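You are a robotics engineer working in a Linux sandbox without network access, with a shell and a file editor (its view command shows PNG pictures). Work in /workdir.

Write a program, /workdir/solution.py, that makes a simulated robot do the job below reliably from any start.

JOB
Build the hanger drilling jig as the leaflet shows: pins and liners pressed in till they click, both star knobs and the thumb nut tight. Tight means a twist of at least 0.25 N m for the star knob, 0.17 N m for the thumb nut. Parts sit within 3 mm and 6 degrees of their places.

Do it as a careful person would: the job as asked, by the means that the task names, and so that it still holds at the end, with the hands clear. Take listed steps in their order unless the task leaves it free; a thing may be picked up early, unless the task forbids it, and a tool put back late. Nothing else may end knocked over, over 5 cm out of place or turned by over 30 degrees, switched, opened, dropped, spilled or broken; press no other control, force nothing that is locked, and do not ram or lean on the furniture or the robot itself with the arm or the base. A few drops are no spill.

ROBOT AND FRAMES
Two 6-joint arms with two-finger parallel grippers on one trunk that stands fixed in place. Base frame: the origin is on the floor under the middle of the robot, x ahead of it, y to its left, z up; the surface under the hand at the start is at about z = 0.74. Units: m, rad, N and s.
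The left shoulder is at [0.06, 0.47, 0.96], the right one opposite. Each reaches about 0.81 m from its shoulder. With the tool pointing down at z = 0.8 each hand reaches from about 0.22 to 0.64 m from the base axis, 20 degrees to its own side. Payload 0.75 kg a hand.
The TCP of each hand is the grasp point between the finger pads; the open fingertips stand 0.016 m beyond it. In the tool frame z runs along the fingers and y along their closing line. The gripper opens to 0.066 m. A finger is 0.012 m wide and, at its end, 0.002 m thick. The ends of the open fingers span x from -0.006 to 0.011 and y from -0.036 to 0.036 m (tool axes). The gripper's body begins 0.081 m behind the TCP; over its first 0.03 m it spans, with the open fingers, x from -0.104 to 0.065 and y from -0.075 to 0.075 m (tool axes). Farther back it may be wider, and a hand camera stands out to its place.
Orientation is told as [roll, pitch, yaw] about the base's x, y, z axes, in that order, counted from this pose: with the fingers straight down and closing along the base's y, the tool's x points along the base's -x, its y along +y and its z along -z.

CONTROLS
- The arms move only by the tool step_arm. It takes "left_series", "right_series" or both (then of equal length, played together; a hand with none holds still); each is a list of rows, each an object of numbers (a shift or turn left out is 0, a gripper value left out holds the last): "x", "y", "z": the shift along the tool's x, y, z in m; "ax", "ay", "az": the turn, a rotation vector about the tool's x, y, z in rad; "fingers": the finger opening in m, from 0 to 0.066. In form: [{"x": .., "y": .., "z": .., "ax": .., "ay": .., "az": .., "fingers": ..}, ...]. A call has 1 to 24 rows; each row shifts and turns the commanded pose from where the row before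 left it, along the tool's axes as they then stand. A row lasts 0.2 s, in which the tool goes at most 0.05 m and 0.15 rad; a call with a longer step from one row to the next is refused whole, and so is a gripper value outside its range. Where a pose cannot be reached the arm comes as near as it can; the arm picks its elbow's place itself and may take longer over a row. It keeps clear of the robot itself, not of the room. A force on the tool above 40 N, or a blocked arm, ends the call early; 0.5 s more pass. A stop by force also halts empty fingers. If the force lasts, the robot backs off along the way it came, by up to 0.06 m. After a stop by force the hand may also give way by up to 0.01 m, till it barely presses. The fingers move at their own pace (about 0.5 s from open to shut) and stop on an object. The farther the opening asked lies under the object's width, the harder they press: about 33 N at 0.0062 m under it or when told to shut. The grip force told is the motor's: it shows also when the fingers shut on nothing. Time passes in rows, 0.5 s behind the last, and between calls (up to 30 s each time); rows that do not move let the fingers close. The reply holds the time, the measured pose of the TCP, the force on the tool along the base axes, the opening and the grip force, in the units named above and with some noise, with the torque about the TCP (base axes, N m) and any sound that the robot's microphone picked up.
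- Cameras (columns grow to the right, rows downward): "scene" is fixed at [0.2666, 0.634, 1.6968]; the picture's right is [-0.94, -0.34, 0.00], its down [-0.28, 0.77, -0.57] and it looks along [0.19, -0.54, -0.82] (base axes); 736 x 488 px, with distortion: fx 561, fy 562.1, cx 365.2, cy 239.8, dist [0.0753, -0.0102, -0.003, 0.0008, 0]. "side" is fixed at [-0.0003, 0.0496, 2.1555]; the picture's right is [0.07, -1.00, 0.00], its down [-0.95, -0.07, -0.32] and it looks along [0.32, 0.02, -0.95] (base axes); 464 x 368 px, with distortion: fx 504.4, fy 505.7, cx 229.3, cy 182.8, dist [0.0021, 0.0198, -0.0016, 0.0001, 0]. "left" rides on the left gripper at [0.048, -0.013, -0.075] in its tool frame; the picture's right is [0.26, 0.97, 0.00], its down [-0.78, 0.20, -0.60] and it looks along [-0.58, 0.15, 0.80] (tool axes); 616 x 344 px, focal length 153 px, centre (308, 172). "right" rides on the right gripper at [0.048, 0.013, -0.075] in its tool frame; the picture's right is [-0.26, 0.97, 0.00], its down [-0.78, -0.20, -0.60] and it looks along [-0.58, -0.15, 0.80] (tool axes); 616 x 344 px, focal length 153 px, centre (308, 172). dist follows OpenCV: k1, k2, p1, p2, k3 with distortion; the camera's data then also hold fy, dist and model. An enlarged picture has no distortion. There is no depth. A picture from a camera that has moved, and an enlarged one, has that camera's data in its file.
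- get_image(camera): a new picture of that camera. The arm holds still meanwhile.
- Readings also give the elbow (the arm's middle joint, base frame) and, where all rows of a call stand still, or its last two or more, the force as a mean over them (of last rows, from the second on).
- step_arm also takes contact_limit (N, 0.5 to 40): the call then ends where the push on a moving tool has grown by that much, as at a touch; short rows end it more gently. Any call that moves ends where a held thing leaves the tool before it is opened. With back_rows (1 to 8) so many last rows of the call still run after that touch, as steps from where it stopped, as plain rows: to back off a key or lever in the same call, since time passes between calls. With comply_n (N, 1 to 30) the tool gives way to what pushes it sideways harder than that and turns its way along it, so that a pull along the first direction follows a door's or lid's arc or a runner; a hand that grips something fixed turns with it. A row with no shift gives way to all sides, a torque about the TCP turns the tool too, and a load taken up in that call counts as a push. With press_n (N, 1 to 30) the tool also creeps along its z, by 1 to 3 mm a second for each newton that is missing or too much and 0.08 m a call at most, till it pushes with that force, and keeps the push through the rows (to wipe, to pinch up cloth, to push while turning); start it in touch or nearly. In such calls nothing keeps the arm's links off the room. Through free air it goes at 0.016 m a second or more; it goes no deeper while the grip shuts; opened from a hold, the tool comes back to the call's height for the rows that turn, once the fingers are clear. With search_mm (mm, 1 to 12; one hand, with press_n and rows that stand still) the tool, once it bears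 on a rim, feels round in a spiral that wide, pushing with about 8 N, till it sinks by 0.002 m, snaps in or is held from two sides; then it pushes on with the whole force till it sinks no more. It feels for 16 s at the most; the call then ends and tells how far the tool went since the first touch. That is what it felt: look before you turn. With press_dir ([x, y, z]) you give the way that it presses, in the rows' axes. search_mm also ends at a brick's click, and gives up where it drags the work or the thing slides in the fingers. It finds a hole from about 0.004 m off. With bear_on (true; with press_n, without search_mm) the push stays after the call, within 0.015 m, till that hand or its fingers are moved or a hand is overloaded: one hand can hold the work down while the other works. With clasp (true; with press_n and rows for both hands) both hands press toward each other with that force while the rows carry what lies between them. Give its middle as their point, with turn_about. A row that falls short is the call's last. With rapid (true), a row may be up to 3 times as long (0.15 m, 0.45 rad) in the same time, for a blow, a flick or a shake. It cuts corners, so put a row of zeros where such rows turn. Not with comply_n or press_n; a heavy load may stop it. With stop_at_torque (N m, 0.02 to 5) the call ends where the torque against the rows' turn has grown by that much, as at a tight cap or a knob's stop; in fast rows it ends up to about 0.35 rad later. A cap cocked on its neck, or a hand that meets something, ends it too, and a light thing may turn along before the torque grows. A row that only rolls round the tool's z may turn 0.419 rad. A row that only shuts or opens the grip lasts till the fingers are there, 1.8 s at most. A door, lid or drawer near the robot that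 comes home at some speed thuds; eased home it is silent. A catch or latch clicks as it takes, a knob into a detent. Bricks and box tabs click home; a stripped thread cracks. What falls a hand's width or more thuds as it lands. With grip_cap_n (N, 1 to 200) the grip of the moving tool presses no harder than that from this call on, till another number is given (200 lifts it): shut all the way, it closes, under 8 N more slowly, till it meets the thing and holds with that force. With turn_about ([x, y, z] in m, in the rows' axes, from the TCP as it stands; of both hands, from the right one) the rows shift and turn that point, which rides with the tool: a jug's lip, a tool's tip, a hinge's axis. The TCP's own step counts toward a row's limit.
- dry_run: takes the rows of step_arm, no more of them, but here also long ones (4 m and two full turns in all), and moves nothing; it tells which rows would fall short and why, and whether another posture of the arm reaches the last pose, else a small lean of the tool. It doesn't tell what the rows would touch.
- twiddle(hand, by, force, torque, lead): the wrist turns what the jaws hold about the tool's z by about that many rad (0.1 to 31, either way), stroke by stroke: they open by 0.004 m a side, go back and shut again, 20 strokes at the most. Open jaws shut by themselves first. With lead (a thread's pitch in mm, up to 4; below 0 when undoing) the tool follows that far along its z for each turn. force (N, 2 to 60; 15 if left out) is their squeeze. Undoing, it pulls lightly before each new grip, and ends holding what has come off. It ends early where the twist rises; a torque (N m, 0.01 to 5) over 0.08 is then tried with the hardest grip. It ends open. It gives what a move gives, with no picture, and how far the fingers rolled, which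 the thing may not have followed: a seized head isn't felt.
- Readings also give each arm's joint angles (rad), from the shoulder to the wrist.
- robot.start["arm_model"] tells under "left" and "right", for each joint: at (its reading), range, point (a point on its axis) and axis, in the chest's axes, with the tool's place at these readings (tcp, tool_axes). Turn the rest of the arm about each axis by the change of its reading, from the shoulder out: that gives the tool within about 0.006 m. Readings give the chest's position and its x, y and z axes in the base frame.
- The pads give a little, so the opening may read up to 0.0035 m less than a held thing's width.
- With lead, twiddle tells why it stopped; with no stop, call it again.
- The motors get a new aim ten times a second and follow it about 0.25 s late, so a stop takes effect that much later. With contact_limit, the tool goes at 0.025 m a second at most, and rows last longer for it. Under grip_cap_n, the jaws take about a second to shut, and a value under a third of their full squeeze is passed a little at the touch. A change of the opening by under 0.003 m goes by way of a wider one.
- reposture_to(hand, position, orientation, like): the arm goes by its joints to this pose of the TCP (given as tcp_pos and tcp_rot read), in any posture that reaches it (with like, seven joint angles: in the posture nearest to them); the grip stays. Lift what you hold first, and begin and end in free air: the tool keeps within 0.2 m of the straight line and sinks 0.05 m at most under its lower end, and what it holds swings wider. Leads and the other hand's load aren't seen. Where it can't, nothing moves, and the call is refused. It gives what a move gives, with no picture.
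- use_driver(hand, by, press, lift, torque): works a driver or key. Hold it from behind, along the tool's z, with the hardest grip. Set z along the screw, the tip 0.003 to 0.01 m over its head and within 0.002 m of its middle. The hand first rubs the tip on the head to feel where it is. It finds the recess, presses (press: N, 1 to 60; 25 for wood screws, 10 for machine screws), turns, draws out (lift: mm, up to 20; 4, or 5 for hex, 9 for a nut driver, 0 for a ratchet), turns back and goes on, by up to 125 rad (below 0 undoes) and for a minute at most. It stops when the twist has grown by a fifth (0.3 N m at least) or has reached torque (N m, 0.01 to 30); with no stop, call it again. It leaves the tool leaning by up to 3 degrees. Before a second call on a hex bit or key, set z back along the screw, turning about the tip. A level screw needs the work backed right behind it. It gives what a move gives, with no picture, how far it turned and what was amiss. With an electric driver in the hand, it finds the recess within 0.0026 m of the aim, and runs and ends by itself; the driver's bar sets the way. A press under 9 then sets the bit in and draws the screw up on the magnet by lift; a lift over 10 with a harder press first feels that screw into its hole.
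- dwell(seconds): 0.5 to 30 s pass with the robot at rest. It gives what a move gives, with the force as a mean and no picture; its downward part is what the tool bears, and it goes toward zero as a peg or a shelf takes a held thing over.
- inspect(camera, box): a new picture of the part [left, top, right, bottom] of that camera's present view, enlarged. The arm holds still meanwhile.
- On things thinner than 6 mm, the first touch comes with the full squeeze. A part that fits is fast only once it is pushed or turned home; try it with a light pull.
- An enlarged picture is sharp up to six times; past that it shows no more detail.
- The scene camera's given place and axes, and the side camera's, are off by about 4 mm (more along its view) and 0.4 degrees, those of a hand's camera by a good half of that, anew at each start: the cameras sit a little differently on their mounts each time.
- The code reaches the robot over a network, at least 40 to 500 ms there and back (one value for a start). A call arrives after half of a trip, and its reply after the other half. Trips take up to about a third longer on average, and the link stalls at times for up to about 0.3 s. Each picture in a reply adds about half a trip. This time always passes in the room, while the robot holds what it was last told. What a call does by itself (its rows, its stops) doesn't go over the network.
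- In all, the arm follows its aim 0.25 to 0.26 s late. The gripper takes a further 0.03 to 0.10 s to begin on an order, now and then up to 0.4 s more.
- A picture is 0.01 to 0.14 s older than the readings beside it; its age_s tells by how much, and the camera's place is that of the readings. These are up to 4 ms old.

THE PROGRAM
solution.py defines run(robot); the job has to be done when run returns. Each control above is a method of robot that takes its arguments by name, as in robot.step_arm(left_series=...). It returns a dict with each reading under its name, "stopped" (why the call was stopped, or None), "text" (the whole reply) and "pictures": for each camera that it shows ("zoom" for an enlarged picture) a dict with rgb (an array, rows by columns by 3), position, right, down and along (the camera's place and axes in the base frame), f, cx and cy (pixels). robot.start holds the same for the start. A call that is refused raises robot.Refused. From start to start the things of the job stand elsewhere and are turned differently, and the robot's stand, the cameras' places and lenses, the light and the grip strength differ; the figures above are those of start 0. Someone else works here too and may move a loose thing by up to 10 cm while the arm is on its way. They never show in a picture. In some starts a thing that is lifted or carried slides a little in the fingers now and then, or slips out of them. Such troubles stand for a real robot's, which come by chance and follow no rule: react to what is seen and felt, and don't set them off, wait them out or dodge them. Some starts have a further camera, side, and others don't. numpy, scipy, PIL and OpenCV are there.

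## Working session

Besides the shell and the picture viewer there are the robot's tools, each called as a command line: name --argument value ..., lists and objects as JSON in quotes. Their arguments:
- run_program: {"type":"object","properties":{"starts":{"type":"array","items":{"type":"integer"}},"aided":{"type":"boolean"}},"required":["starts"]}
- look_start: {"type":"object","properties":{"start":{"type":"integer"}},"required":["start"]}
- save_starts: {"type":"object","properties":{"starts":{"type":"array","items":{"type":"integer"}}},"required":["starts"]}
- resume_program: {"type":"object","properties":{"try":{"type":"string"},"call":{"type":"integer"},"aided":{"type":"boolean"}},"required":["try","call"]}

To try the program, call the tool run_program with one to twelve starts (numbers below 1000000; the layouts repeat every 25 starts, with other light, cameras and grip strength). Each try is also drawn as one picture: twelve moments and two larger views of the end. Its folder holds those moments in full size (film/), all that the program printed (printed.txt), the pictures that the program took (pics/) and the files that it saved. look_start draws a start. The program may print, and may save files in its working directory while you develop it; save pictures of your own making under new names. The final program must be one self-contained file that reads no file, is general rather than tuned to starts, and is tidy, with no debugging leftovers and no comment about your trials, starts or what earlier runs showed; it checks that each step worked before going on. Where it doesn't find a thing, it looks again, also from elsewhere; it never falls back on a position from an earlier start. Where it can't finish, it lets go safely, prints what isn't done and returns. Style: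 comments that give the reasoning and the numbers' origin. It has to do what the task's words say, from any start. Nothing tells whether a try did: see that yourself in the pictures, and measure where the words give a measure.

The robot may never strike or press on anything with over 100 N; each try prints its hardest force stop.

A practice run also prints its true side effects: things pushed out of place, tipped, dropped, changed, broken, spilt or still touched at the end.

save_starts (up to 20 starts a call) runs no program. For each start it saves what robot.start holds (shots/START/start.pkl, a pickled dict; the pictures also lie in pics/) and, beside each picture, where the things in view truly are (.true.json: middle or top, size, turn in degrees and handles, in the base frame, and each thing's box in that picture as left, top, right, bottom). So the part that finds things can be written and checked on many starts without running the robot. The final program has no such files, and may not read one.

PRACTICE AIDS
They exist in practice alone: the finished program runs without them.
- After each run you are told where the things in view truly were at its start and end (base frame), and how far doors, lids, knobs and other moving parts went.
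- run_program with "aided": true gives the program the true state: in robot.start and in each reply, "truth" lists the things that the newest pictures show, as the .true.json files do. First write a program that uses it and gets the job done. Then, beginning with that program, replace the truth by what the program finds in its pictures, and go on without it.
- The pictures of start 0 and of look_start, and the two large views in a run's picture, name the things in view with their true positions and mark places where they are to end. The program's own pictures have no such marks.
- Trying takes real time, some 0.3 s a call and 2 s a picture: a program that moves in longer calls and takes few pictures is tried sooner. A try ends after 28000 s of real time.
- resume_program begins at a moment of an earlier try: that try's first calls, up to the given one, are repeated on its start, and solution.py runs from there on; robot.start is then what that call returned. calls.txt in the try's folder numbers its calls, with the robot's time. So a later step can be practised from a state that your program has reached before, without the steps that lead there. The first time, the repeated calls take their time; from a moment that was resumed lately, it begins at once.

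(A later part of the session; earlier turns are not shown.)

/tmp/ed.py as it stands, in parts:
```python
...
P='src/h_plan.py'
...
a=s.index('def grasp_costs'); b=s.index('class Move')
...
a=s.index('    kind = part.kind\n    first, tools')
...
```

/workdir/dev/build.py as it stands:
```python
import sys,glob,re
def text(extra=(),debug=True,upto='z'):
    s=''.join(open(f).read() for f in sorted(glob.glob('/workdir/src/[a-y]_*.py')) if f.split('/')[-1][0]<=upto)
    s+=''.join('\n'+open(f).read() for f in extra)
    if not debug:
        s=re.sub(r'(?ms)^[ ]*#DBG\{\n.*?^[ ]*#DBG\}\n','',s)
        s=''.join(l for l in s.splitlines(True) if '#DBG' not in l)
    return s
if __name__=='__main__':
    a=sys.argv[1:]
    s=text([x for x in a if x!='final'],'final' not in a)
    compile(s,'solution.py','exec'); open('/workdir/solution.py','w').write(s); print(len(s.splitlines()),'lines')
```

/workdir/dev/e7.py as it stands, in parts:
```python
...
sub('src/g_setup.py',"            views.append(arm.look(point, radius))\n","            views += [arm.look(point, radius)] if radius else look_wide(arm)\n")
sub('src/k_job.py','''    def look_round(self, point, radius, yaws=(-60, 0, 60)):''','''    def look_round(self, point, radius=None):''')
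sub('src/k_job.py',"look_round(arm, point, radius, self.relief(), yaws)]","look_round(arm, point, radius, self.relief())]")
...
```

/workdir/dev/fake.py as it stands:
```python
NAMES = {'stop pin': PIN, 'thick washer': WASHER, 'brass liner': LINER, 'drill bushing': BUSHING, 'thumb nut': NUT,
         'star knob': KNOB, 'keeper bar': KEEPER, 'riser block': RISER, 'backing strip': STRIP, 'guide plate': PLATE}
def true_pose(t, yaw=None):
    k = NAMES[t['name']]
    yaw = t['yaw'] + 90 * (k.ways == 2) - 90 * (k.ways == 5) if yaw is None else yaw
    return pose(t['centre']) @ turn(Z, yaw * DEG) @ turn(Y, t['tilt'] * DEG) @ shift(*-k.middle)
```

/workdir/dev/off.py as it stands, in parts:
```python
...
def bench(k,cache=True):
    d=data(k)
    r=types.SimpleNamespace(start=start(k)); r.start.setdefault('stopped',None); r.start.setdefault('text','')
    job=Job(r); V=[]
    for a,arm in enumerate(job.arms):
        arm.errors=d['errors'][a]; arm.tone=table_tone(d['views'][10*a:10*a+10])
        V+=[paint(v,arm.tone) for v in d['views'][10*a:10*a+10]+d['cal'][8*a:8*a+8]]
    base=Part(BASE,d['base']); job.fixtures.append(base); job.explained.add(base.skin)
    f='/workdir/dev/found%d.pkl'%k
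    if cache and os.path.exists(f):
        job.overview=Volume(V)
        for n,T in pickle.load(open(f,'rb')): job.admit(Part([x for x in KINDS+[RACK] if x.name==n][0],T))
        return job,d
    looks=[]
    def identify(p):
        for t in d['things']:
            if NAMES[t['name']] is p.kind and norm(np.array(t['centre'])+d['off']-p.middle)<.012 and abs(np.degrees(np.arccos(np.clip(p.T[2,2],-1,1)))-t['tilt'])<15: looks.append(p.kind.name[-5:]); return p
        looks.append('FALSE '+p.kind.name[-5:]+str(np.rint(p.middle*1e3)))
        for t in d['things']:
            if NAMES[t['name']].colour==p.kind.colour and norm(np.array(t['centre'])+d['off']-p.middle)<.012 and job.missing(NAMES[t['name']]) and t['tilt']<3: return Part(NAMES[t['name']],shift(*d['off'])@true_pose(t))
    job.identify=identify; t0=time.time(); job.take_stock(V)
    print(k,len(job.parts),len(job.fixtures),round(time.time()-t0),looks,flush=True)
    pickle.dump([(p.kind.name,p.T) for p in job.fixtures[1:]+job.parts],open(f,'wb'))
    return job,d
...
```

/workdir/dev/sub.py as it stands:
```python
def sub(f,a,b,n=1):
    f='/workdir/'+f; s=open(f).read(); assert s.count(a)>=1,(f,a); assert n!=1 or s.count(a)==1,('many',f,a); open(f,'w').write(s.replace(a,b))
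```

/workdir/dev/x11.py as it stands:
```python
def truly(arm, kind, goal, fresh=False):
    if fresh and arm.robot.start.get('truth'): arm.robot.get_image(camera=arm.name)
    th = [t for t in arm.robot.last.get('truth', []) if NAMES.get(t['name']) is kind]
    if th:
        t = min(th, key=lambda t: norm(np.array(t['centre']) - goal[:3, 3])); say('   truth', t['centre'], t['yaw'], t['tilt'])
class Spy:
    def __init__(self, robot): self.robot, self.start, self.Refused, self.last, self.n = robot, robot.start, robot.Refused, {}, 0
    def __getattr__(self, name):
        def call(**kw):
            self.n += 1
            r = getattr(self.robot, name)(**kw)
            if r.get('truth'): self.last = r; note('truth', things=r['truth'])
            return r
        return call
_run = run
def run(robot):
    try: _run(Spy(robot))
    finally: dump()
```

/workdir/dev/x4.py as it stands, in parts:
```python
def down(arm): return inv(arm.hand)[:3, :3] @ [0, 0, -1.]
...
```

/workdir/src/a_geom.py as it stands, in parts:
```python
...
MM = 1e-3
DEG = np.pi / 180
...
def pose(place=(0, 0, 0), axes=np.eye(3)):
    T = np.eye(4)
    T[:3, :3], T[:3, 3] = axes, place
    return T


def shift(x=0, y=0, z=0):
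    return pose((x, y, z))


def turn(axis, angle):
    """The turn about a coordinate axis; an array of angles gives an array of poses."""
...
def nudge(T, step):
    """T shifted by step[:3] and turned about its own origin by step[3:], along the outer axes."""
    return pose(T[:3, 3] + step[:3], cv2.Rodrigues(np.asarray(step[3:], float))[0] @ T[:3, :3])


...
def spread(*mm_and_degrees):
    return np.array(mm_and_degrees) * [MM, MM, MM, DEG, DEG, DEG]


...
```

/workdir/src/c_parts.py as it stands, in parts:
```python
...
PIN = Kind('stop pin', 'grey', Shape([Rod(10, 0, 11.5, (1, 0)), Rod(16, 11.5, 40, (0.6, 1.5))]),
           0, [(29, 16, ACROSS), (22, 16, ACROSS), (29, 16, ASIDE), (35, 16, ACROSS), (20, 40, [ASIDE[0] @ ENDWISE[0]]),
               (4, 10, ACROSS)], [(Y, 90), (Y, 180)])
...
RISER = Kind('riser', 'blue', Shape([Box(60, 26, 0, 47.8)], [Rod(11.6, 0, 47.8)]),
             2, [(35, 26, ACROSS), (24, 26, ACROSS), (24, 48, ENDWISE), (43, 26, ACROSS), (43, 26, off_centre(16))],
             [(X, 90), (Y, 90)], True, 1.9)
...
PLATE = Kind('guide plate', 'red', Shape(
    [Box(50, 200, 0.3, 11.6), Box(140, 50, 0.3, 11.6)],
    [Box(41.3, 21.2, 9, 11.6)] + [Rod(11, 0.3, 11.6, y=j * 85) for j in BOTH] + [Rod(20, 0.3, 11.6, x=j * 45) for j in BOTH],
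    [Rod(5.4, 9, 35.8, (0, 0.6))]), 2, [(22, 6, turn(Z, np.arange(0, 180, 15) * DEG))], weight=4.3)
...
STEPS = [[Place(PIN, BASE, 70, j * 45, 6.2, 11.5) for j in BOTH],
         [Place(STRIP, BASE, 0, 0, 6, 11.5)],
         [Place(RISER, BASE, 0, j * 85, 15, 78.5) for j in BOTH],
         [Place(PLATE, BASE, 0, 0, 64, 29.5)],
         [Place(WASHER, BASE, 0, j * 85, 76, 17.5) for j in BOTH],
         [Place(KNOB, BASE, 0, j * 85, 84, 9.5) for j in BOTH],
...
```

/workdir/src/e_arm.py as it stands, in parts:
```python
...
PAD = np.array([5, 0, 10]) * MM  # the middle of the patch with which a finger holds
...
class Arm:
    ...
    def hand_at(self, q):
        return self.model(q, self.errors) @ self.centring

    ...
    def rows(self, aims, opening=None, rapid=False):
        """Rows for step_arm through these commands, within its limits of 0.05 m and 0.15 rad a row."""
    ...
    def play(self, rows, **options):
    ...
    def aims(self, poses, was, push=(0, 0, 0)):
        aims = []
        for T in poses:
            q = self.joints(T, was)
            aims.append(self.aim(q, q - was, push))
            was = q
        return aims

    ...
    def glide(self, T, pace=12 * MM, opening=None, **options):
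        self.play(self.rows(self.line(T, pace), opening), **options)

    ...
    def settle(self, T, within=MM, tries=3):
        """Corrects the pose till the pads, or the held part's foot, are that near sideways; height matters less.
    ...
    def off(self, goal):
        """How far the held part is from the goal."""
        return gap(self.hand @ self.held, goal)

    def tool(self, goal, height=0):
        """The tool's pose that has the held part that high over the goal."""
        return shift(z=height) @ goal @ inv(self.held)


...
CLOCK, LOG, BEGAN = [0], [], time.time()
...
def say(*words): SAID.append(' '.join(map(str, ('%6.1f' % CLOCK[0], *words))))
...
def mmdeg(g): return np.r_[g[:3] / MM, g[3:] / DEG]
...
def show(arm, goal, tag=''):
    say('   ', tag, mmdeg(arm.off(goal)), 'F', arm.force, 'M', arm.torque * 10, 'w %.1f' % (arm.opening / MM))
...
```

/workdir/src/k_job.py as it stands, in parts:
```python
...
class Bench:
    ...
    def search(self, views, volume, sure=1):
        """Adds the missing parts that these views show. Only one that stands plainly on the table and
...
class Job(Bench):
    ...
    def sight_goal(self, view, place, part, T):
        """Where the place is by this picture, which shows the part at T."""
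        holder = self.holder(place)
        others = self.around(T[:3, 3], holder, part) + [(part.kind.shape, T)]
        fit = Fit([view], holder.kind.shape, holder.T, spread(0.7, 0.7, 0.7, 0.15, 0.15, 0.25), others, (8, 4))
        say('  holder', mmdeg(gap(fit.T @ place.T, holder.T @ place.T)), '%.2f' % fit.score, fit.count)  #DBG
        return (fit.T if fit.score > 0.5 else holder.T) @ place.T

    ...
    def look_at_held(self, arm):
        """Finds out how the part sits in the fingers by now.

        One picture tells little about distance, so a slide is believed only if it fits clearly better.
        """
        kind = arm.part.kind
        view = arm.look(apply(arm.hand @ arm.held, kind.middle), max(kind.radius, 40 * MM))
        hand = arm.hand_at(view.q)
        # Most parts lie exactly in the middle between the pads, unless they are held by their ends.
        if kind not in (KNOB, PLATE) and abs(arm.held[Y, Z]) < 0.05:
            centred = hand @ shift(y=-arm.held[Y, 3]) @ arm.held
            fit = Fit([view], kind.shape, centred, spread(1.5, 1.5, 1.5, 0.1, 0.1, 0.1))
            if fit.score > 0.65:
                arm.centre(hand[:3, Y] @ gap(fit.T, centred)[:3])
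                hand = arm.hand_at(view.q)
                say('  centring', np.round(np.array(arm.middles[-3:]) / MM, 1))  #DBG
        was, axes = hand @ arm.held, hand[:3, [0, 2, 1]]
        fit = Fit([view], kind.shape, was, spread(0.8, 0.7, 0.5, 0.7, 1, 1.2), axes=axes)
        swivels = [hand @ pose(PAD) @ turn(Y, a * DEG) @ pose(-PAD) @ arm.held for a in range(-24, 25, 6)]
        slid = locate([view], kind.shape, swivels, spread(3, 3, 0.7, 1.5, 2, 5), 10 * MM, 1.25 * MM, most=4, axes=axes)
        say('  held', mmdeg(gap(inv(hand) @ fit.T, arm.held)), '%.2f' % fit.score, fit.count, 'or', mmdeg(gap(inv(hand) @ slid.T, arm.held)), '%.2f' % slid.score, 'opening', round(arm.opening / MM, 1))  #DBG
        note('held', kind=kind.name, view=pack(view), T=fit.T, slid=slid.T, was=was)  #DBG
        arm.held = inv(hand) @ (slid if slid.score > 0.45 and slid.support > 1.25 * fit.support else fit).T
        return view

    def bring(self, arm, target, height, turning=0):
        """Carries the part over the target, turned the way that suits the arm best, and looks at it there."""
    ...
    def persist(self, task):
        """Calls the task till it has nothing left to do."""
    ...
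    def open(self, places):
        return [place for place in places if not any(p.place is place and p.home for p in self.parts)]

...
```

```bash
cd /workdir; cat > dev/t_pl.py <<'EOF'
import glob,re,pickle,numpy as np
np.set_printoptions(precision=1,suppress=True)
for f in sorted(glob.glob('/workdir/runs/03[6-9]*/say.txt')+glob.glob('/workdir/runs/0[4-9]*/say.txt')):
    on=False; P=[]; down=None
    for l in open(f):
        if 'MOVE' in l: on='guide plate' in l; arm=l.split()[4] if on else None
        if on and ' peck ' in l: a=re.findall(r'\[([^\]]*)\]',l); P.append(([float(x) for x in a[1].split()],[float(x) for x in a[2].split()]))
        if on and ' down ' in l: down=np.array([float(x) for x in re.findall(r'\[([^\]]*)\]',l)[0].split()]); A=arm
    if down is None: continue
    M=[np.array(b[:2])-a[:2] for a,b in P if b[2]>26]
    if not M: print(f[14:26],A,'first try',P[0][0],down[[0,1,5]]); continue
    u=np.mean(M,0); n=np.linalg.norm(u); u/=n; R=np.array([u,[-u[1],u[0]]])
    print(f[14:26],A,'slide %.1f'%n,u,'seat',R@down[:2],down[5],'|',*['%s%s'%(R@a[:2],'x' if b[2]>26 else 'OK') for a,b in P][-7:],len(P))
EOF
python3 dev/t_pl.py | sed -E 's/ +/ /g'
```

```text
036_start239 left first try [0.2, -0.8, 32.8] [ 0.4 -1.7 -0.4]
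036_start242 left slide 3.3 [ 1. -0.3] seat [ 3.8 -1.9] 0.0 | [-0.6 -0.9]x [ 0. -0.4]OK 2
036_start243 left slide 3.1 [ 1. -0.1] seat [0.9 0.4] -0.6 | [-0.3 -0.5]OK [0.6 0.4]x [ 1.5 -0.1]OK 3
037_start250 left slide 1.8 [ 1. -0.2] seat [ 0.5 -0.6] 0.0 | [ 2.2 -0.3]x [0.4 0.4]OK 2
037_start254 left slide 3.4 [ 0.5 -0.9] seat [-1.2 0.5] -0.1 | [-0.1 -0.3]x [0.3 0.8]OK 2
037_start255 left slide 3.5 [ 0.6 -0.8] seat [ 0.7 -0.4] -0.0 | [0.1 1.6]x [-1.9 0.9]x [-1.8 -0.9]x [-1.4 2.1]x [-2.2 0.2]x [3.3 3. ]x [-1.9 -0.5]OK 13
037_start258 left slide 2.8 [ 0.3 -0.9] seat [-0.4 -0.4] 0.3 | [-0.4 -0.6]x [0. 0.3]x [-0.3 0.4]x [-0.7 0.4]x [-0.5 -1.6]x [-1. -0.3]x [-1.5 1.1]OK 11
037_start261 left first try [-1.0, -0.8, 33.5] [ 1. -0.4 -0.1]
037_start262 left slide 2.6 [ 1. -0.2] seat [1.1 0.6] 0.0 | [ 0.1 -0.1]x [ 0.2 -0.1]x [0.2 1.4]OK 3
038_start263 right slide 2.6 [0.4 0.9] seat [-0.3 -0.7] -0.1 | [1.2 0.1]x [0.5 0.1]x [ 1.7 -0.1]x [-0. 0.3]OK 4
038_start265 right slide 0.5 [1. 0.3] seat [-1.4 1.8] -0.1 | [-1.4 0.8]x [ 1.3 -0.2]x [1.8 0.8]x [0.4 1.4]x [ 0.6 -0.1]x [ 0.3 -0.8]x [-1. -0.3]OK 31
038_start266 left first try [-0.4, 1.4, 30.0] [ 0.5 -0.3 0.1]
038_start268 left slide 3.2 [1. 0.] seat [-0.8 0. ] -0.3 | [ 0.5 -0.6]x [1. 0.3]OK 2
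038_start269 left slide 3.9 [ 0.7 -0.7] seat [-0.4 -0.1] -0.1 | [1.8 0.3]x [-0.1 -0.1]x [1.4 1.2]x [-0.4 0.7]x [-0.6 0.2]x [-0.3 -3.5]x [-0.6 0. ]OK 21
```

```bash
cd /workdir; cat > dev/t_pk2.py <<'EOF'
import glob,re,collections,sys
R=collections.defaultdict(list)
for f in sorted(glob.glob('/workdir/runs/%s*/say.txt'%sys.argv[1])):
    for l in open(f):
        if m:=re.search(r'MOVE (.*) (left|right) cost',l): k=m[1]; R[k].append(0)
        if ' peck ' in l or '  set ' in l: R[k][-1]+=1
for k in R: print(k,sorted(collections.Counter(x for x in R[k] if x).items()))
EOF
python3 dev/t_pk2.py '03[6-9]'; awk '$1>=380 && $1<=484' runs/038_start269/say.txt | sed -E 's/ M \[.*//; s/ +/ /g' | grep -v -E "centring|place cost" | cut -c1-130 | head -24
```

```text
riser [(1, 26), (2, 6), (3, 18), (4, 2), (5, 1), (6, 2), (8, 1), (12, 1)]
guide plate [(1, 5), (2, 4), (3, 2), (4, 1), (7, 1), (9, 1), (11, 1), (12, 4)]
stop pin [(1, 9), (2, 7), (3, 4), (4, 2), (5, 1), (6, 2), (12, 1)]
backing strip [(1, 6), (2, 2), (6, 1), (9, 1)]
washer [(1, 14), (2, 5), (3, 1), (4, 2)]
star knob [(1, 10)]
liner [(1, 8), (2, 1), (4, 1)]
bushing [(1, 8), (2, 1), (7, 1)]
keeper bar [(1, 5)]
thumb nut [(1, 4)]
 387.7 pick stop pin right lean -30 q [0.1 0.7 1.4 0.5 1.4 0.8] seen [ 0.5 -0. 0. 0. 0. -0.2] 0.65
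 393.2 gripped 14.7 25.1 off [ 2.3 0.6 0.7 0.1 -0.6 0.1]
 396.0 halved
 404.0 held [-0.1 0.4 -0.2 0.5 1.1 0.6] 0.66 97 or [1.9 0.3 1. 0.6 4.6 0.6] 0.67 opening 14.7
 404.0 holder [-0.3 -0.6 -0.1 -0. -0. -0.1] 0.75 92
 411.4 peck [0. 0.] from [ 0.5 -0.6 13.4] [ 3.1 2.4 12.4 0.6 -0.9 0.1] F [3.7 4.2 9. ]
 411.4 truth [0.59, -0.022, 0.778] 9.0 2
 418.4 peck [-0.5 0.2] from [ 1. 2.9 20.4] [ 1.7 1.8 12.1 0.3 -0.7 0.3] F [-12.9 -12.2 10.2]
 418.4 truth [0.589, -0.023, 0.778] 10.0 4
 424.6 peck [-0.5 0.2] from [-1.7 0.7 12.7] [ 1.5 2.1 12.1 0.4 -0.5 0.2] F [-3.5 -3.8 9.7]
 424.6 truth [0.588, -0.023, 0.778] 11.0 5
 431.5 peck [-0.5 -0.5] from [-1.4 0.1 14.6] [ 1. 1.7 12.3 0.5 -0.5 0.2] F [-11.9 -9.9 9.5]
 434.2 held [-0.2 -0.1 -0.4 -0.1 -1.5 -0.1] 0.69 100 or [-2.2 0.1 -2.1 -0.2 -5.2 -0.2] 0.77 opening 14.7
 434.2 holder [ 0.1 -0.5 0.1 0. -0. -0.1] 0.81 88
 439.0 peck [ 0. -1.] from [-0.1 -0.8 14.1] [ 2.3 0.4 12.3 0.4 -0.6 0. ] F [-4.7 -4.7 8.7]
 442.9 peck [-0.8 -1.5] from [-1.3 -1.4 13.1] [ 1.7 0.2 12.4 0.5 -0.7 0.2] F [-9.7 -9.5 10. ]
 448.9 peck [ 1. -2.] from [ 1.3 -0.8 15.2] [ 2.7 -0. 12.1 0.3 -0.5 0.3] F [-12.7 -10.6 8.4]
 455.1 peck [ 0.2 -2.5] from [ 1. -0.7 16.1] [ 2.6 0.3 12.4 0.7 -0.8 0.3] F [-12.2 -11.3 9.1]
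 457.4 held [ 0. -0.1 -0.1 -0.2 -0.1 -0.2] 0.66 99 or [-2. 0.1 -1.7 -0.4 -3.8 -0.4] 0.77 opening 14.7
 457.4 holder [-0.2 -0.6 0.2 0. -0. -0.1] 0.82 88
 464.4 peck [ 0. -2.5] from [ 0. -2.6 14.7] [ 2.4 -0.6 9.2 0.4 -0.6 0.2] F [-13.3 -12.9 6.6]
 469.5 peck [-1.2 2. ] from [-1.7 2.2 14. ] [ 0.8 5. 12.9 0.6 -0.8 0.3] F [-11.8 -11.1 9.5]
 474.6 peck [-2.2 -0.8] from [-2.7 0.1 14.1] [ 0.5 2.7 13. 0.6 -0.7 0.3] F [-11.6 -10.6 7.8]
 481.0 peck [-1.8 -1.5] from [-0.8 -0.5 17.2] [ 0.8 0.8 12.6 0.5 -0.8 0.3] F [2.8 2.7 9.3]
```

```bash
cd /workdir; cat > dev/x14.py <<'EOF'
def rub_x(arm, goal, depth, radius, force, under, turns, yaw):
    poses = [arm.tool(nudge(goal, spread(r * np.cos(a), r * np.sin(a), 0, 0, 0, yaw * np.sin(1.7 * a))), depth - under * MM)
             for r, a in np.linspace((0.3 * radius, 0), (radius, turns * 2 * np.pi), 8 * turns)]
    arm.play(arm.rows(arm.aims(poses, arm.q, (0, 0, -force))))
    show(arm, goal, 'rubbed')
VARIANTS = [(3, 4, 1, 3, 1.5), (4.5, 4, 1, 3, 2), (3, 2, 2, 3, 1.5), (3.5, 3, 2, 5, 2)]
class Rubber(Job):
    def install(self, arm, place):
        kind, depth, rng = place.kind, place.depth, np.random.default_rng(int(CLOCK[0]))
        if kind in (PIN, RISER, PLATE) and place not in self.done and (kind is not RISER or not any(p.kind is RISER for p in self.done)):
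            self.done.append(place)
            twin, view = self.bring(arm, self.goal(place), depth + 8 * MM)
            isin = lambda g: arm.off(g)[2] < depth - (2.6 if kind is PIN else 4) * MM
            for k in range(24 if kind is PLATE else 12):
                if k % 3 == 0:
                    view = self.look_at_held(arm)
                    goal = self.sight_goal(view, place, arm.part, arm.hand_at(view.q) @ arm.held) @ twin
                e = rng.normal(0, 1, 6) * spread(1.3, 1.3, 0, 0, 0, 0.5); g = nudge(goal, e); v = k % 4
                arm.glide(arm.tool(g, depth + 3 * MM), 6 * MM); arm.settle(arm.tool(g, depth + 3 * MM), MM, 2)
                arm.glide(arm.tool(g, depth - 8 * MM), 2.4 * MM)
                res = 'peck'
                if not isin(g):
                    show(arm, goal, 'miss')
                    r, f, u, n, y = VARIANTS[v]
                    rub_x(arm, g, depth, r, f, u, n, y * (kind is PLATE)); z = arm.off(g)[2] - depth
                    arm.glide(arm.tool(g, depth - 8 * MM), 2.4 * MM)
                    res = ('rub' if isin(g) else 'none') + ' z %.1f' % (z / MM)
                say('TRIAL', kind.name.split()[-1], v, res, mmdeg(e)[[0, 1, 5]], mmdeg(arm.off(goal)))
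                arm.glide(shift(z=depth + 8 * MM - arm.off(goal)[2]) @ arm.hand, 8 * MM)
        super().install(arm, place)
    def build(self):
        self.done = []
        self.persist(self.make_way)
        for self.step in STEPS[:4]:
            self.persist(self.work)
Job = Rubber
EOF
python3 - <<'EOF'
import sys; sys.path.insert(0,'/workdir/dev')
from sub import sub
sub('src/k_job.py','''        swivels = [hand @ pose(PAD) @ turn(Y, a * DEG) @ pose(-PAD) @ arm.held for a in range(-24, 25, 6)]
''','''        swivels = [hand @ pose(PAD) @ turn(Y, a * DEG) @ pose(-PAD) @ arm.held for a in range(-24, 25, 6)]
        if kind is PLATE:  # its round stud can also roll between the pads
            swivels += [was @ turn(Z, a * DEG) for a in range(-18, 19, 3)]
''')
sub('src/k_job.py','''spread(3, 3, 0.7, 1.5, 2, 5), 10 * MM''','''spread(3, 3, 0.7, 2, 2.5, 5), 10 * MM''')
EOF
python3 dev/build.py dev/fake.py dev/x11.py dev/x14.py
```

```text
2278 lines
```

run_program --starts '[290,294,280,288]' --aided true

```text
start 290: the program ran to its end; ended at 1418 s after 804 calls; force stops 0; side effects: none; picture: runs/039_start290/film.png
truly, at the start (base frame, m): backing strip middle [0.323, 0.099, 0.746], turned 72.0 degrees; guide plate middle [0.537, 0.198, 0.758], turned -99.0 degrees; riser block middle [0.411, 0.221, 0.764], turned -15.0 degrees; thick washer middle [0.405, -0.018, 0.744], turned 9.0 degrees; drill bushing middle [0.335, -0.142, 0.758], turned 84.0 degrees; riser block middle [0.324, 0.221, 0.764], turned -84.0 degrees; thick washer middle [0.423, -0.35, 0.744], turned 17.0 degrees; drill bushing middle [0.394, -0.12, 0.758], turned 169.0 degrees; keeper bar middle [0.308, -0.233, 0.751], turned 109.0 degrees; stop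 pin middle [0.41, -0.189, 0.76], turned -91.0 degrees; star knob middle [0.508, -0.406, 0.754], turned -39.0 degrees; brass liner middle [0.341, 0.078, 0.762], turned 59.0 degrees; stop pin middle [0.621, -0.134, 0.76], turned 143.0 degrees; star knob middle [0.722, -0.328, 0.754], turned 165.0 degrees; brass liner middle [0.615, -0.381, 0.75], turned 113.0 degrees; thumb nut middle [0.499, -0.169, 0.749], turned -63.0 degrees
truly, at the end (base frame, m): backing strip middle [0.52, -0.03, 0.752], turned -90.0 degrees; guide plate middle [0.521, -0.031, 0.822], turned -90.0 degrees; riser block middle [0.519, -0.115, 0.779], turned 90.0 degrees; thick washer middle [0.405, -0.018, 0.744], turned 9.0 degrees; drill bushing middle [0.335, -0.142, 0.758], turned 84.0 degrees; riser block middle [0.519, 0.056, 0.779], turned -90.0 degrees; thick washer middle [0.423, -0.35, 0.744], turned 17.0 degrees; drill bushing middle [0.394, -0.12, 0.758], turned 169.0 degrees; keeper bar middle [0.308, -0.233, 0.751], turned 109.0 degrees; stop pin middle [0.59, -0.075, 0.766], turned 114.0 degrees; star knob middle [0.508, -0.406, 0.754], turned -39.0 degrees; brass liner middle [0.35, 0.008, 0.75], turned 57.0 degrees; stop pin middle [0.59, 0.015, 0.766], turned 24.0 degrees; star knob middle [0.722, -0.328, 0.754], turned 165.0 degrees; brass liner middle [0.615, -0.381, 0.75], turned 113.0 degrees; thumb nut middle [0.499, -0.169, 0.749], turned -63.0 degrees
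Trying again: the right arm refused a move (it found no way there; nothing moved).
Not done: washer, washer, star knob, star knob, liner, liner, bushing, bushing, keeper bar, thumb nut.
sim 1418 real 2345

start 294: the program ran to its end; ended at 1462 s after 1002 calls; force stops 0; side effects: none; picture: runs/039_start294/film.png
truly, at the start (base frame, m): backing strip middle [0.342, 0.112, 0.746], turned 6.0 degrees; guide plate middle [0.486, 0.267, 0.758], turned -178.0 degrees; riser block middle [0.337, 0.352, 0.764], turned 25.0 degrees; thick washer middle [0.329, -0.325, 0.744], turned 159.0 degrees; drill bushing middle [0.623, -0.011, 0.758], turned 114.0 degrees; riser block middle [0.297, 0.269, 0.764], turned -101.0 degrees; thick washer middle [0.322, -0.048, 0.744], turned 163.0 degrees; drill bushing middle [0.343, -0.136, 0.758], turned -163.0 degrees; keeper bar middle [0.275, 0.163, 0.751], turned -149.0 degrees; stop pin middle [0.477, -0.329, 0.76], turned 112.0 degrees; star knob middle [0.666, -0.344, 0.754], turned -153.0 degrees; brass liner middle [0.534, -0.292, 0.75], turned -175.0 degrees; stop pin middle [0.415, -0.035, 0.76], turned 133.0 degrees; star knob middle [0.333, -0.244, 0.754], turned -28.0 degrees; brass liner middle [0.352, 0.004, 0.75], turned -26.0 degrees; thumb nut middle [0.405, -0.248, 0.749], turned 101.0 degrees
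truly, at the end (base frame, m): backing strip middle [0.519, 0.02, 0.752], turned -90.0 degrees; guide plate middle [0.52, 0.02, 0.822], turned 90.0 degrees; riser block middle [0.519, 0.105, 0.779], turned 90.0 degrees; thick washer middle [0.329, -0.325, 0.744], turned 159.0 degrees; drill bushing middle [0.373, -0.085, 0.758], turned 124.0 degrees; riser block middle [0.52, -0.065, 0.779], turned -90.0 degrees; thick washer middle [0.322, -0.048, 0.744], turned 163.0 degrees; drill bushing middle [0.343, -0.136, 0.758], turned -163.0 degrees; keeper bar middle [0.275, 0.163, 0.751], turned -149.0 degrees; stop pin middle [0.589, -0.024, 0.766], turned -114.0 degrees; star knob middle [0.666, -0.344, 0.754], turned -153.0 degrees; brass liner middle [0.534, -0.292, 0.75], turned -175.0 degrees; stop pin middle [0.59, 0.064, 0.767], turned 137.0 degrees; star knob middle [0.333, -0.244, 0.754], turned -28.0 degrees; brass liner middle [0.352, 0.004, 0.75], turned -26.0 degrees; thumb nut middle [0.405, -0.248, 0.749], turned 101.0 degrees
Trying again: the fingers came down on something.
Trying again: the fingers came down on something.
Trying again: the left arm refused a move (it found no way there; nothing moved).
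Trying again: the stop pin would not go in.
Trying again: the riser is not where it was.
Not done: washer, washer, star knob, star knob, liner, liner, bushing, bushing, keeper bar, thumb nut.
sim 1462 real 2528

start 280: the program ran to its end; ended at 1377 s after 838 calls; force stops 9, the hardest at 40 N; side effects: none; picture: runs/039_start280/film.png
truly, at the start (base frame, m): backing strip middle [0.325, 0.023, 0.746], turned 122.0 degrees; guide plate middle [0.515, 0.215, 0.758], turned 2.0 degrees; riser block middle [0.343, 0.264, 0.764], turned -147.0 degrees; thick washer middle [0.657, -0.321, 0.744], turned -49.0 degrees; drill bushing middle [0.381, -0.086, 0.758], turned -161.0 degrees; riser block middle [0.344, 0.182, 0.764], turned 109.0 degrees; thick washer middle [0.656, -0.14, 0.744], turned 76.0 degrees; drill bushing middle [0.464, -0.16, 0.758], turned -77.0 degrees; keeper bar middle [0.331, -0.374, 0.751], turned 72.0 degrees; stop pin middle [0.518, -0.292, 0.772], turned 32.0 degrees; star knob middle [0.301, -0.208, 0.754], turned 180.0 degrees; brass liner middle [0.354, -0.144, 0.75], turned 164.0 degrees; stop pin middle [0.293, -0.313, 0.76], turned -131.0 degrees; star knob middle [0.436, -0.385, 0.754], turned -2.0 degrees; brass liner middle [0.622, -0.05, 0.75], turned 18.0 degrees; thumb nut middle [0.393, -0.305, 0.749], turned 123.0 degrees
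truly, at the end (base frame, m): backing strip middle [0.52, -0.029, 0.752], turned 90.0 degrees; guide plate middle [0.521, -0.029, 0.822], turned 90.0 degrees; riser block middle [0.52, 0.055, 0.779], turned 90.0 degrees; thick washer middle [0.657, -0.321, 0.744], turned -49.0 degrees; drill bushing middle [0.381, -0.086, 0.758], turned -161.0 degrees; riser block middle [0.52, -0.115, 0.779], turned 90.0 degrees; thick washer middle [0.656, -0.14, 0.744], turned 76.0 degrees; drill bushing middle [0.464, -0.16, 0.758], turned -77.0 degrees; keeper bar middle [0.331, -0.374, 0.751], turned 72.0 degrees; stop pin middle [0.59, 0.015, 0.766], turned -81.0 degrees; star knob middle [0.301, -0.208, 0.754], turned 180.0 degrees; brass liner middle [0.354, -0.144, 0.75], turned 164.0 degrees; stop pin middle [0.589, -0.075, 0.766], turned 72.0 degrees; star knob middle [0.436, -0.385, 0.754], turned -2.0 degrees; brass liner middle [0.383, -0.016, 0.75], turned 16.0 degrees; thumb nut middle [0.393, -0.305, 0.749], turned 123.0 degrees
Trying again: the stop pin sits badly in the fingers.
Trying again: the left arm was stopped (stopped in row 2 (left hand): the force on the tool passed its limit at 40 N (the readings are from after the stop); the commanded pose is now the measured one).
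Trying again: the left arm was stopped (stopped (left hand): the force on the tool passed its limit at 40 N (the readings are from after the stop); the commanded pose is now the measured one).
Trying again: the left arm was stopped (stopped (left hand): the force on the tool passed its limit at 40 N (the readings are from after the stop); the commanded pose is now the measured one).
Trying again: the left arm was stopped (stopped (left hand): the force on the tool passed its limit at 40 N (the readings are from after the stop); the commanded pose is now the measured one).
Trying again: the left arm was stopped (stopped (left hand): the force on the tool passed its limit at 40 N (the readings are from after the stop); the commanded pose is now the measured one).
Trying again: the left arm was stopped (stopped (left hand): the arm was blocked; the commanded pose is now the measured one).
Trying again: the left arm was stopped (stopped (left hand): the force on the tool passed its limit at 40 N (the readings are from after the stop); the commanded pose is now the measured one).
Trying again: the left arm was stopped (stopped (left hand): the force on the tool passed its limit at 40 N (the readings are from after the stop); the commanded pose is now the measured one).
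Trying again: the left arm was stopped (stopped (left hand): the force on the tool passed its limit at 40 N (the readings are from after the stop); the commanded pose is now the measured one).
Trying again: the left arm was stopped (stopped (left hand): the force on the tool passed its limit at 40 N (the readings are from after the stop); the commanded pose is now the measured one).
Not done: washer, washer, star knob, star knob, liner, liner, bushing, bushing, keeper bar, thumb nut.
sim 1377 real 2338

start 288: the program ran to its end; ended at 1808 s after 1276 calls; force stops 7, the hardest at 40 N; side effects: none; picture: runs/039_start288/film.png
truly, at the start (base frame, m): backing strip middle [0.358, -0.033, 0.746], turned 12.0 degrees; guide plate middle [0.498, 0.169, 0.758], turned -10.0 degrees; riser block middle [0.336, 0.131, 0.764], turned 40.0 degrees; thick washer middle [0.318, -0.381, 0.744], turned 77.0 degrees; drill bushing middle [0.615, -0.003, 0.758], turned 74.0 degrees; riser block middle [0.3, 0.273, 0.764], turned -93.0 degrees; thick washer middle [0.278, 0.013, 0.744], turned 110.0 degrees; drill bushing middle [0.299, -0.143, 0.758], turned 10.0 degrees; keeper bar middle [0.312, -0.309, 0.751], turned -36.0 degrees; stop pin middle [0.534, -0.183, 0.748], turned -180.0 degrees; star knob middle [0.682, -0.237, 0.754], turned -166.0 degrees; brass liner middle [0.377, -0.158, 0.75], turned -69.0 degrees; stop pin middle [0.486, -0.031, 0.766], turned 134.0 degrees; star knob middle [0.365, -0.236, 0.754], turned -76.0 degrees; brass liner middle [0.474, -0.366, 0.75], turned -37.0 degrees; thumb nut middle [0.373, -0.39, 0.749], turned -179.0 degrees
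truly, at the end (base frame, m): backing strip middle [0.521, -0.03, 0.752], turned -90.0 degrees; guide plate middle [0.535, -0.032, 0.822], turned -100.0 degrees; riser block middle [0.52, -0.115, 0.779], turned 89.0 degrees; thick washer middle [0.318, -0.381, 0.744], turned 77.0 degrees; drill bushing middle [0.414, 0.122, 0.756], turned 170.0 degrees; riser block middle [0.52, 0.055, 0.779], turned -90.0 degrees; thick washer middle [0.278, 0.013, 0.744], turned 110.0 degrees; drill bushing middle [0.299, -0.143, 0.758], turned 10.0 degrees; keeper bar middle [0.312, -0.309, 0.751], turned -36.0 degrees; stop pin middle [0.59, -0.075, 0.766], turned -42.0 degrees; star knob middle [0.682, -0.237, 0.754], turned -166.0 degrees; brass liner middle [0.377, -0.158, 0.75], turned -69.0 degrees; stop pin middle [0.59, 0.015, 0.766], turned -150.0 degrees; star knob middle [0.365, -0.236, 0.754], turned -76.0 degrees; brass liner middle [0.474, -0.366, 0.75], turned -37.0 degrees; thumb nut middle [0.373, -0.39, 0.749], turned -179.0 degrees
Trying again: the right arm refused a move (it found no way there; nothing moved).
Trying again: the stop pin would not go in.
Trying again: the stop pin would not go in.
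Trying again: the backing strip would not go in.
Trying again: the left arm was stopped (stopped in row 3 (left hand): the force on the tool passed its limit at 40 N (the readings are from after the stop); the commanded pose is now the measured one).
Trying again: the left arm was stopped (stopped (left hand): the force on the tool passed its limit at 40 N (the readings are from after the stop); the commanded pose is now the measured one).
Trying again: the left arm was stopped (stopped (left hand): the force on the tool passed its limit at 40 N (the readings are from after the stop); the commanded pose is now the measured one).
Trying again: the left arm was stopped (stopped (left hand): the force on the tool passed its limit at 40 N (the readings are from after the stop); the commanded pose is now the measured one).
Trying again: the left arm was stopped (stopped (left hand): the force on the tool passed its limit at 40 N (the readings are from after the stop); the commanded pose is now the measured one).
Trying again: the left arm was stopped (stopped (left hand): the force on the tool passed its limit at 40 N (the readings are from after the stop); the commanded pose is now the measured one).
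Trying again: the left arm was stopped (stopped (left hand): the force on the tool passed its limit at 40 N (the readings are from after the stop); the commanded pose is now the measured one).
Trying again: the guide plate is not seen in its place.
Giving up: not found: guide plate.
Not done: guide plate, washer, washer, star knob, star knob, liner, liner, bushing, bushing, keeper bar, thumb nut.
sim 1808 real 3914
```

```bash
cd /workdir; cat > dev/t_rub.py <<'EOF'
import glob,re,collections,sys
R=collections.defaultdict(lambda:collections.Counter())
for f in sorted(glob.glob('/workdir/runs/%s*/say.txt'%sys.argv[1])):
    S=collections.defaultdict(str)
    for l in open(f):
        if 'TRIAL' in l:
            w=l.split(); R[w[2],w[3]][w[4]]+=1; S[w[2]]+={'peck':'.','rub':'r','none':'X'}[w[4]]
    print(f[14:26],dict(S))
for k in sorted(R): print(k,dict(R[k]))
EOF
python3 dev/t_rub.py 039; ps aux --sort=-%cpu | head -4 | cut -c1-150
```

```text
039_start280 {'pin': 'rr..rrr.rrr.XXXXXX.XrXXX', 'riser': 'rrXXXrXXX.Xr', 'plate': 'r..r....'}
039_start288 {'pin': 'rr..rXX.rrrXX.r.rrX.r', 'riser': '..r.r....X..', 'plate': 'r.X.rr.'}
039_start290 {'pin': '.....r.rX.XX.r.Xr.', 'riser': '...rX....XXr', 'plate': 'rrr..r...r..r....rrrrrrr'}
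039_start294 {'pin': '.X.rrr...rr..rrXXX', 'riser': 'r....rrXXrr.', 'plate': 'r..XXXrrrXr.XrXXrXr.Xr..'}
('pin', '0') {'rub': 12, 'none': 3, 'peck': 7}
('pin', '1') {'rub': 9, 'none': 9, 'peck': 3}
('pin', '2') {'peck': 10, 'rub': 3, 'none': 6}
('pin', '3') {'peck': 8, 'none': 5, 'rub': 6}
('plate', '0') {'rub': 9, 'peck': 4, 'none': 3}
('plate', '1') {'peck': 5, 'rub': 8, 'none': 3}
('plate', '2') {'peck': 8, 'none': 2, 'rub': 6}
('plate', '3') {'rub': 4, 'peck': 9, 'none': 2}
('riser', '0') {'rub': 3, 'none': 4, 'peck': 5}
('riser', '1') {'rub': 4, 'peck': 6, 'none': 2}
('riser', '2') {'none': 4, 'rub': 3, 'peck': 5}
('riser', '3') {'none': 3, 'rub': 3, 'peck': 6}
USER       PID %CPU %MEM    VSZ   RSS TTY      STAT START   TIME COMMAND
root      8108  0.4  0.0      0     0 ?        I    07:05   1:52 [kdamond.0]
root         1  0.4  0.3  67924 14608 ?        S<Ll Dec22   3:54 /process_api --firecracker-init --addr 0.0.0.0:2024 --max-ws-buffer-size 32768 --bloc
```

```bash
cd /workdir; awk '/pick guide plate/{f=1} f' runs/039_start280/say.txt | sed -E 's/ +/ /g; s/the readings are.*//' | cut -c1-170 | grep -v TRIAL | head -24; echo; grep -n "refused" -B4 runs/039_start290/say.txt | cut -c1-170
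```

```text
1095.4 pick guide plate left lean 30 q [ 0.7 0.7 1.4 -0.5 1.1 1.9] seen [-0.1 -0.1 -0.8 0. -0. -0.1] 0.79
1101.7 gripped 5.4 33.3 off [-0.2 -0.2 -1.1 0. 0.1 0.3]
1103.1 place cost 1.1
1108.7 held [-0. 0.3 -0.2 0.1 -0.1 -0.2] 0.78 404 or [-0. 0.3 -0.2 0.1 -0.1 -0.2] 0.79 opening 5.4
1110.7 held [ 0. 0. -0. 0. -0. -0.] 0.79 403 or [ 0. 0. -0. 0. -0. -0.] 0.79 opening 5.4
1110.7 holder [-0.5 -0.3 0.2 -0. 0. 0.1] 0.80 63
1115.0 miss [ 3.8 -4. 28.9 -0.9 -0.7 -0.3] F [ 2. -1.3 4.8] M [ 2.9 1.7 -1.2] w 5.4
1120.6 rubbed [-1.7 1.7 17.6 1.1 1. 0.4] F [ 15.9 -16.5 -6.2] M [ 0. 0.9 -1.5] w 5.4
1135.7 held [ 0.9 -0.3 -0. 0.4 3.4 0.7] 0.65 419 or [ 1.4 0.2 -0.5 0.3 4.8 0.7] 0.79 opening 5.4
1135.7 holder [-0.4 -0.4 0.1 -0. -0. -0. ] 0.82 68
1141.0 miss [ 2.2 -2.9 28.8 -0.8 -0.8 -0.1] F [-2.2 2.3 3.5] M [ 3.1 1.8 -0.2] w 5.4
1150.6 rubbed [ 4.5 3.8 21. 0.4 0.4 0.3] F [ 14.9 -16.1 -5. ] M [0.8 1.4 1.1] w 5.4
1166.4 held [-0.6 -0. 0.1 0.3 -2. 0.5] 0.44 412 or [ -2.7 -0.5 1.9 -0.1 -10.8 -2.3] 0.75 opening 5.4
1166.4 holder [-0.4 0.3 1. 0. -0. -0. ] 0.82 134
1185.4 miss [ 0.8 -2.8 29.5 -0.9 -0.8 -0.1] F [ 16. -15.9 -0.5] M [ 2.5 1.9 -1.2] w 5.4
1191.1 rubbed [-0.6 0.4 24. 0.8 0.8 0.9] F [ 0.4 -0.6 -4.7] M [ 0.6 1.8 -1.5] w 5.4
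1192.6 >> stopped in row 2 (left hand): the force on the tool passed its limit at 40 N (
1192.6 MISHAP the left arm was stopped (stopped in row 2 (left hand): the force on the tool passed its limit at 40 N (
1196.6 >> stopped (left hand): the force on the tool passed its limit at 40 N (
1196.6 MISHAP the left arm was stopped (stopped (left hand): the force on the tool passed its limit at 40 N (
1200.7 >> stopped (left hand): the force on the tool passed its limit at 40 N (
1200.7 MISHAP the left arm was stopped (stopped (left hand): the force on the tool passed its limit at 40 N (
1204.4 >> stopped (left hand): the force on the tool passed its limit at 40 N (
1204.4 MISHAP the left arm was stopped (stopped (left hand): the force on the tool passed its limit at 40 N (

26- 328.9 TRIAL pin 1 rub z -6.2 [-0.7  0.1  0.6] [-0.6 -0.6  5.3 -0.1  0.3  0.5]
27- 331.9   held [ 0.   0.2  0.4 -0.  -1.5  0.1] 0.38 148 or [-3.6 -0.3  2.   0.4 -7.4 -0.4] 0.67 opening 14.5
28- 331.9   holder [-0.1  0.3  1.1 -0.  -0.1 -0.1] 0.87 147
29- 333.9    >> None ['right hand out of reach, approached as far as the arm can: row 1 (row 1: joint 2 at its end (1 is at the shoulder); short by 0.007 m and 0.017 rad)
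30: 333.9 MISHAP the right arm refused a move (it found no way there; nothing moved)
```

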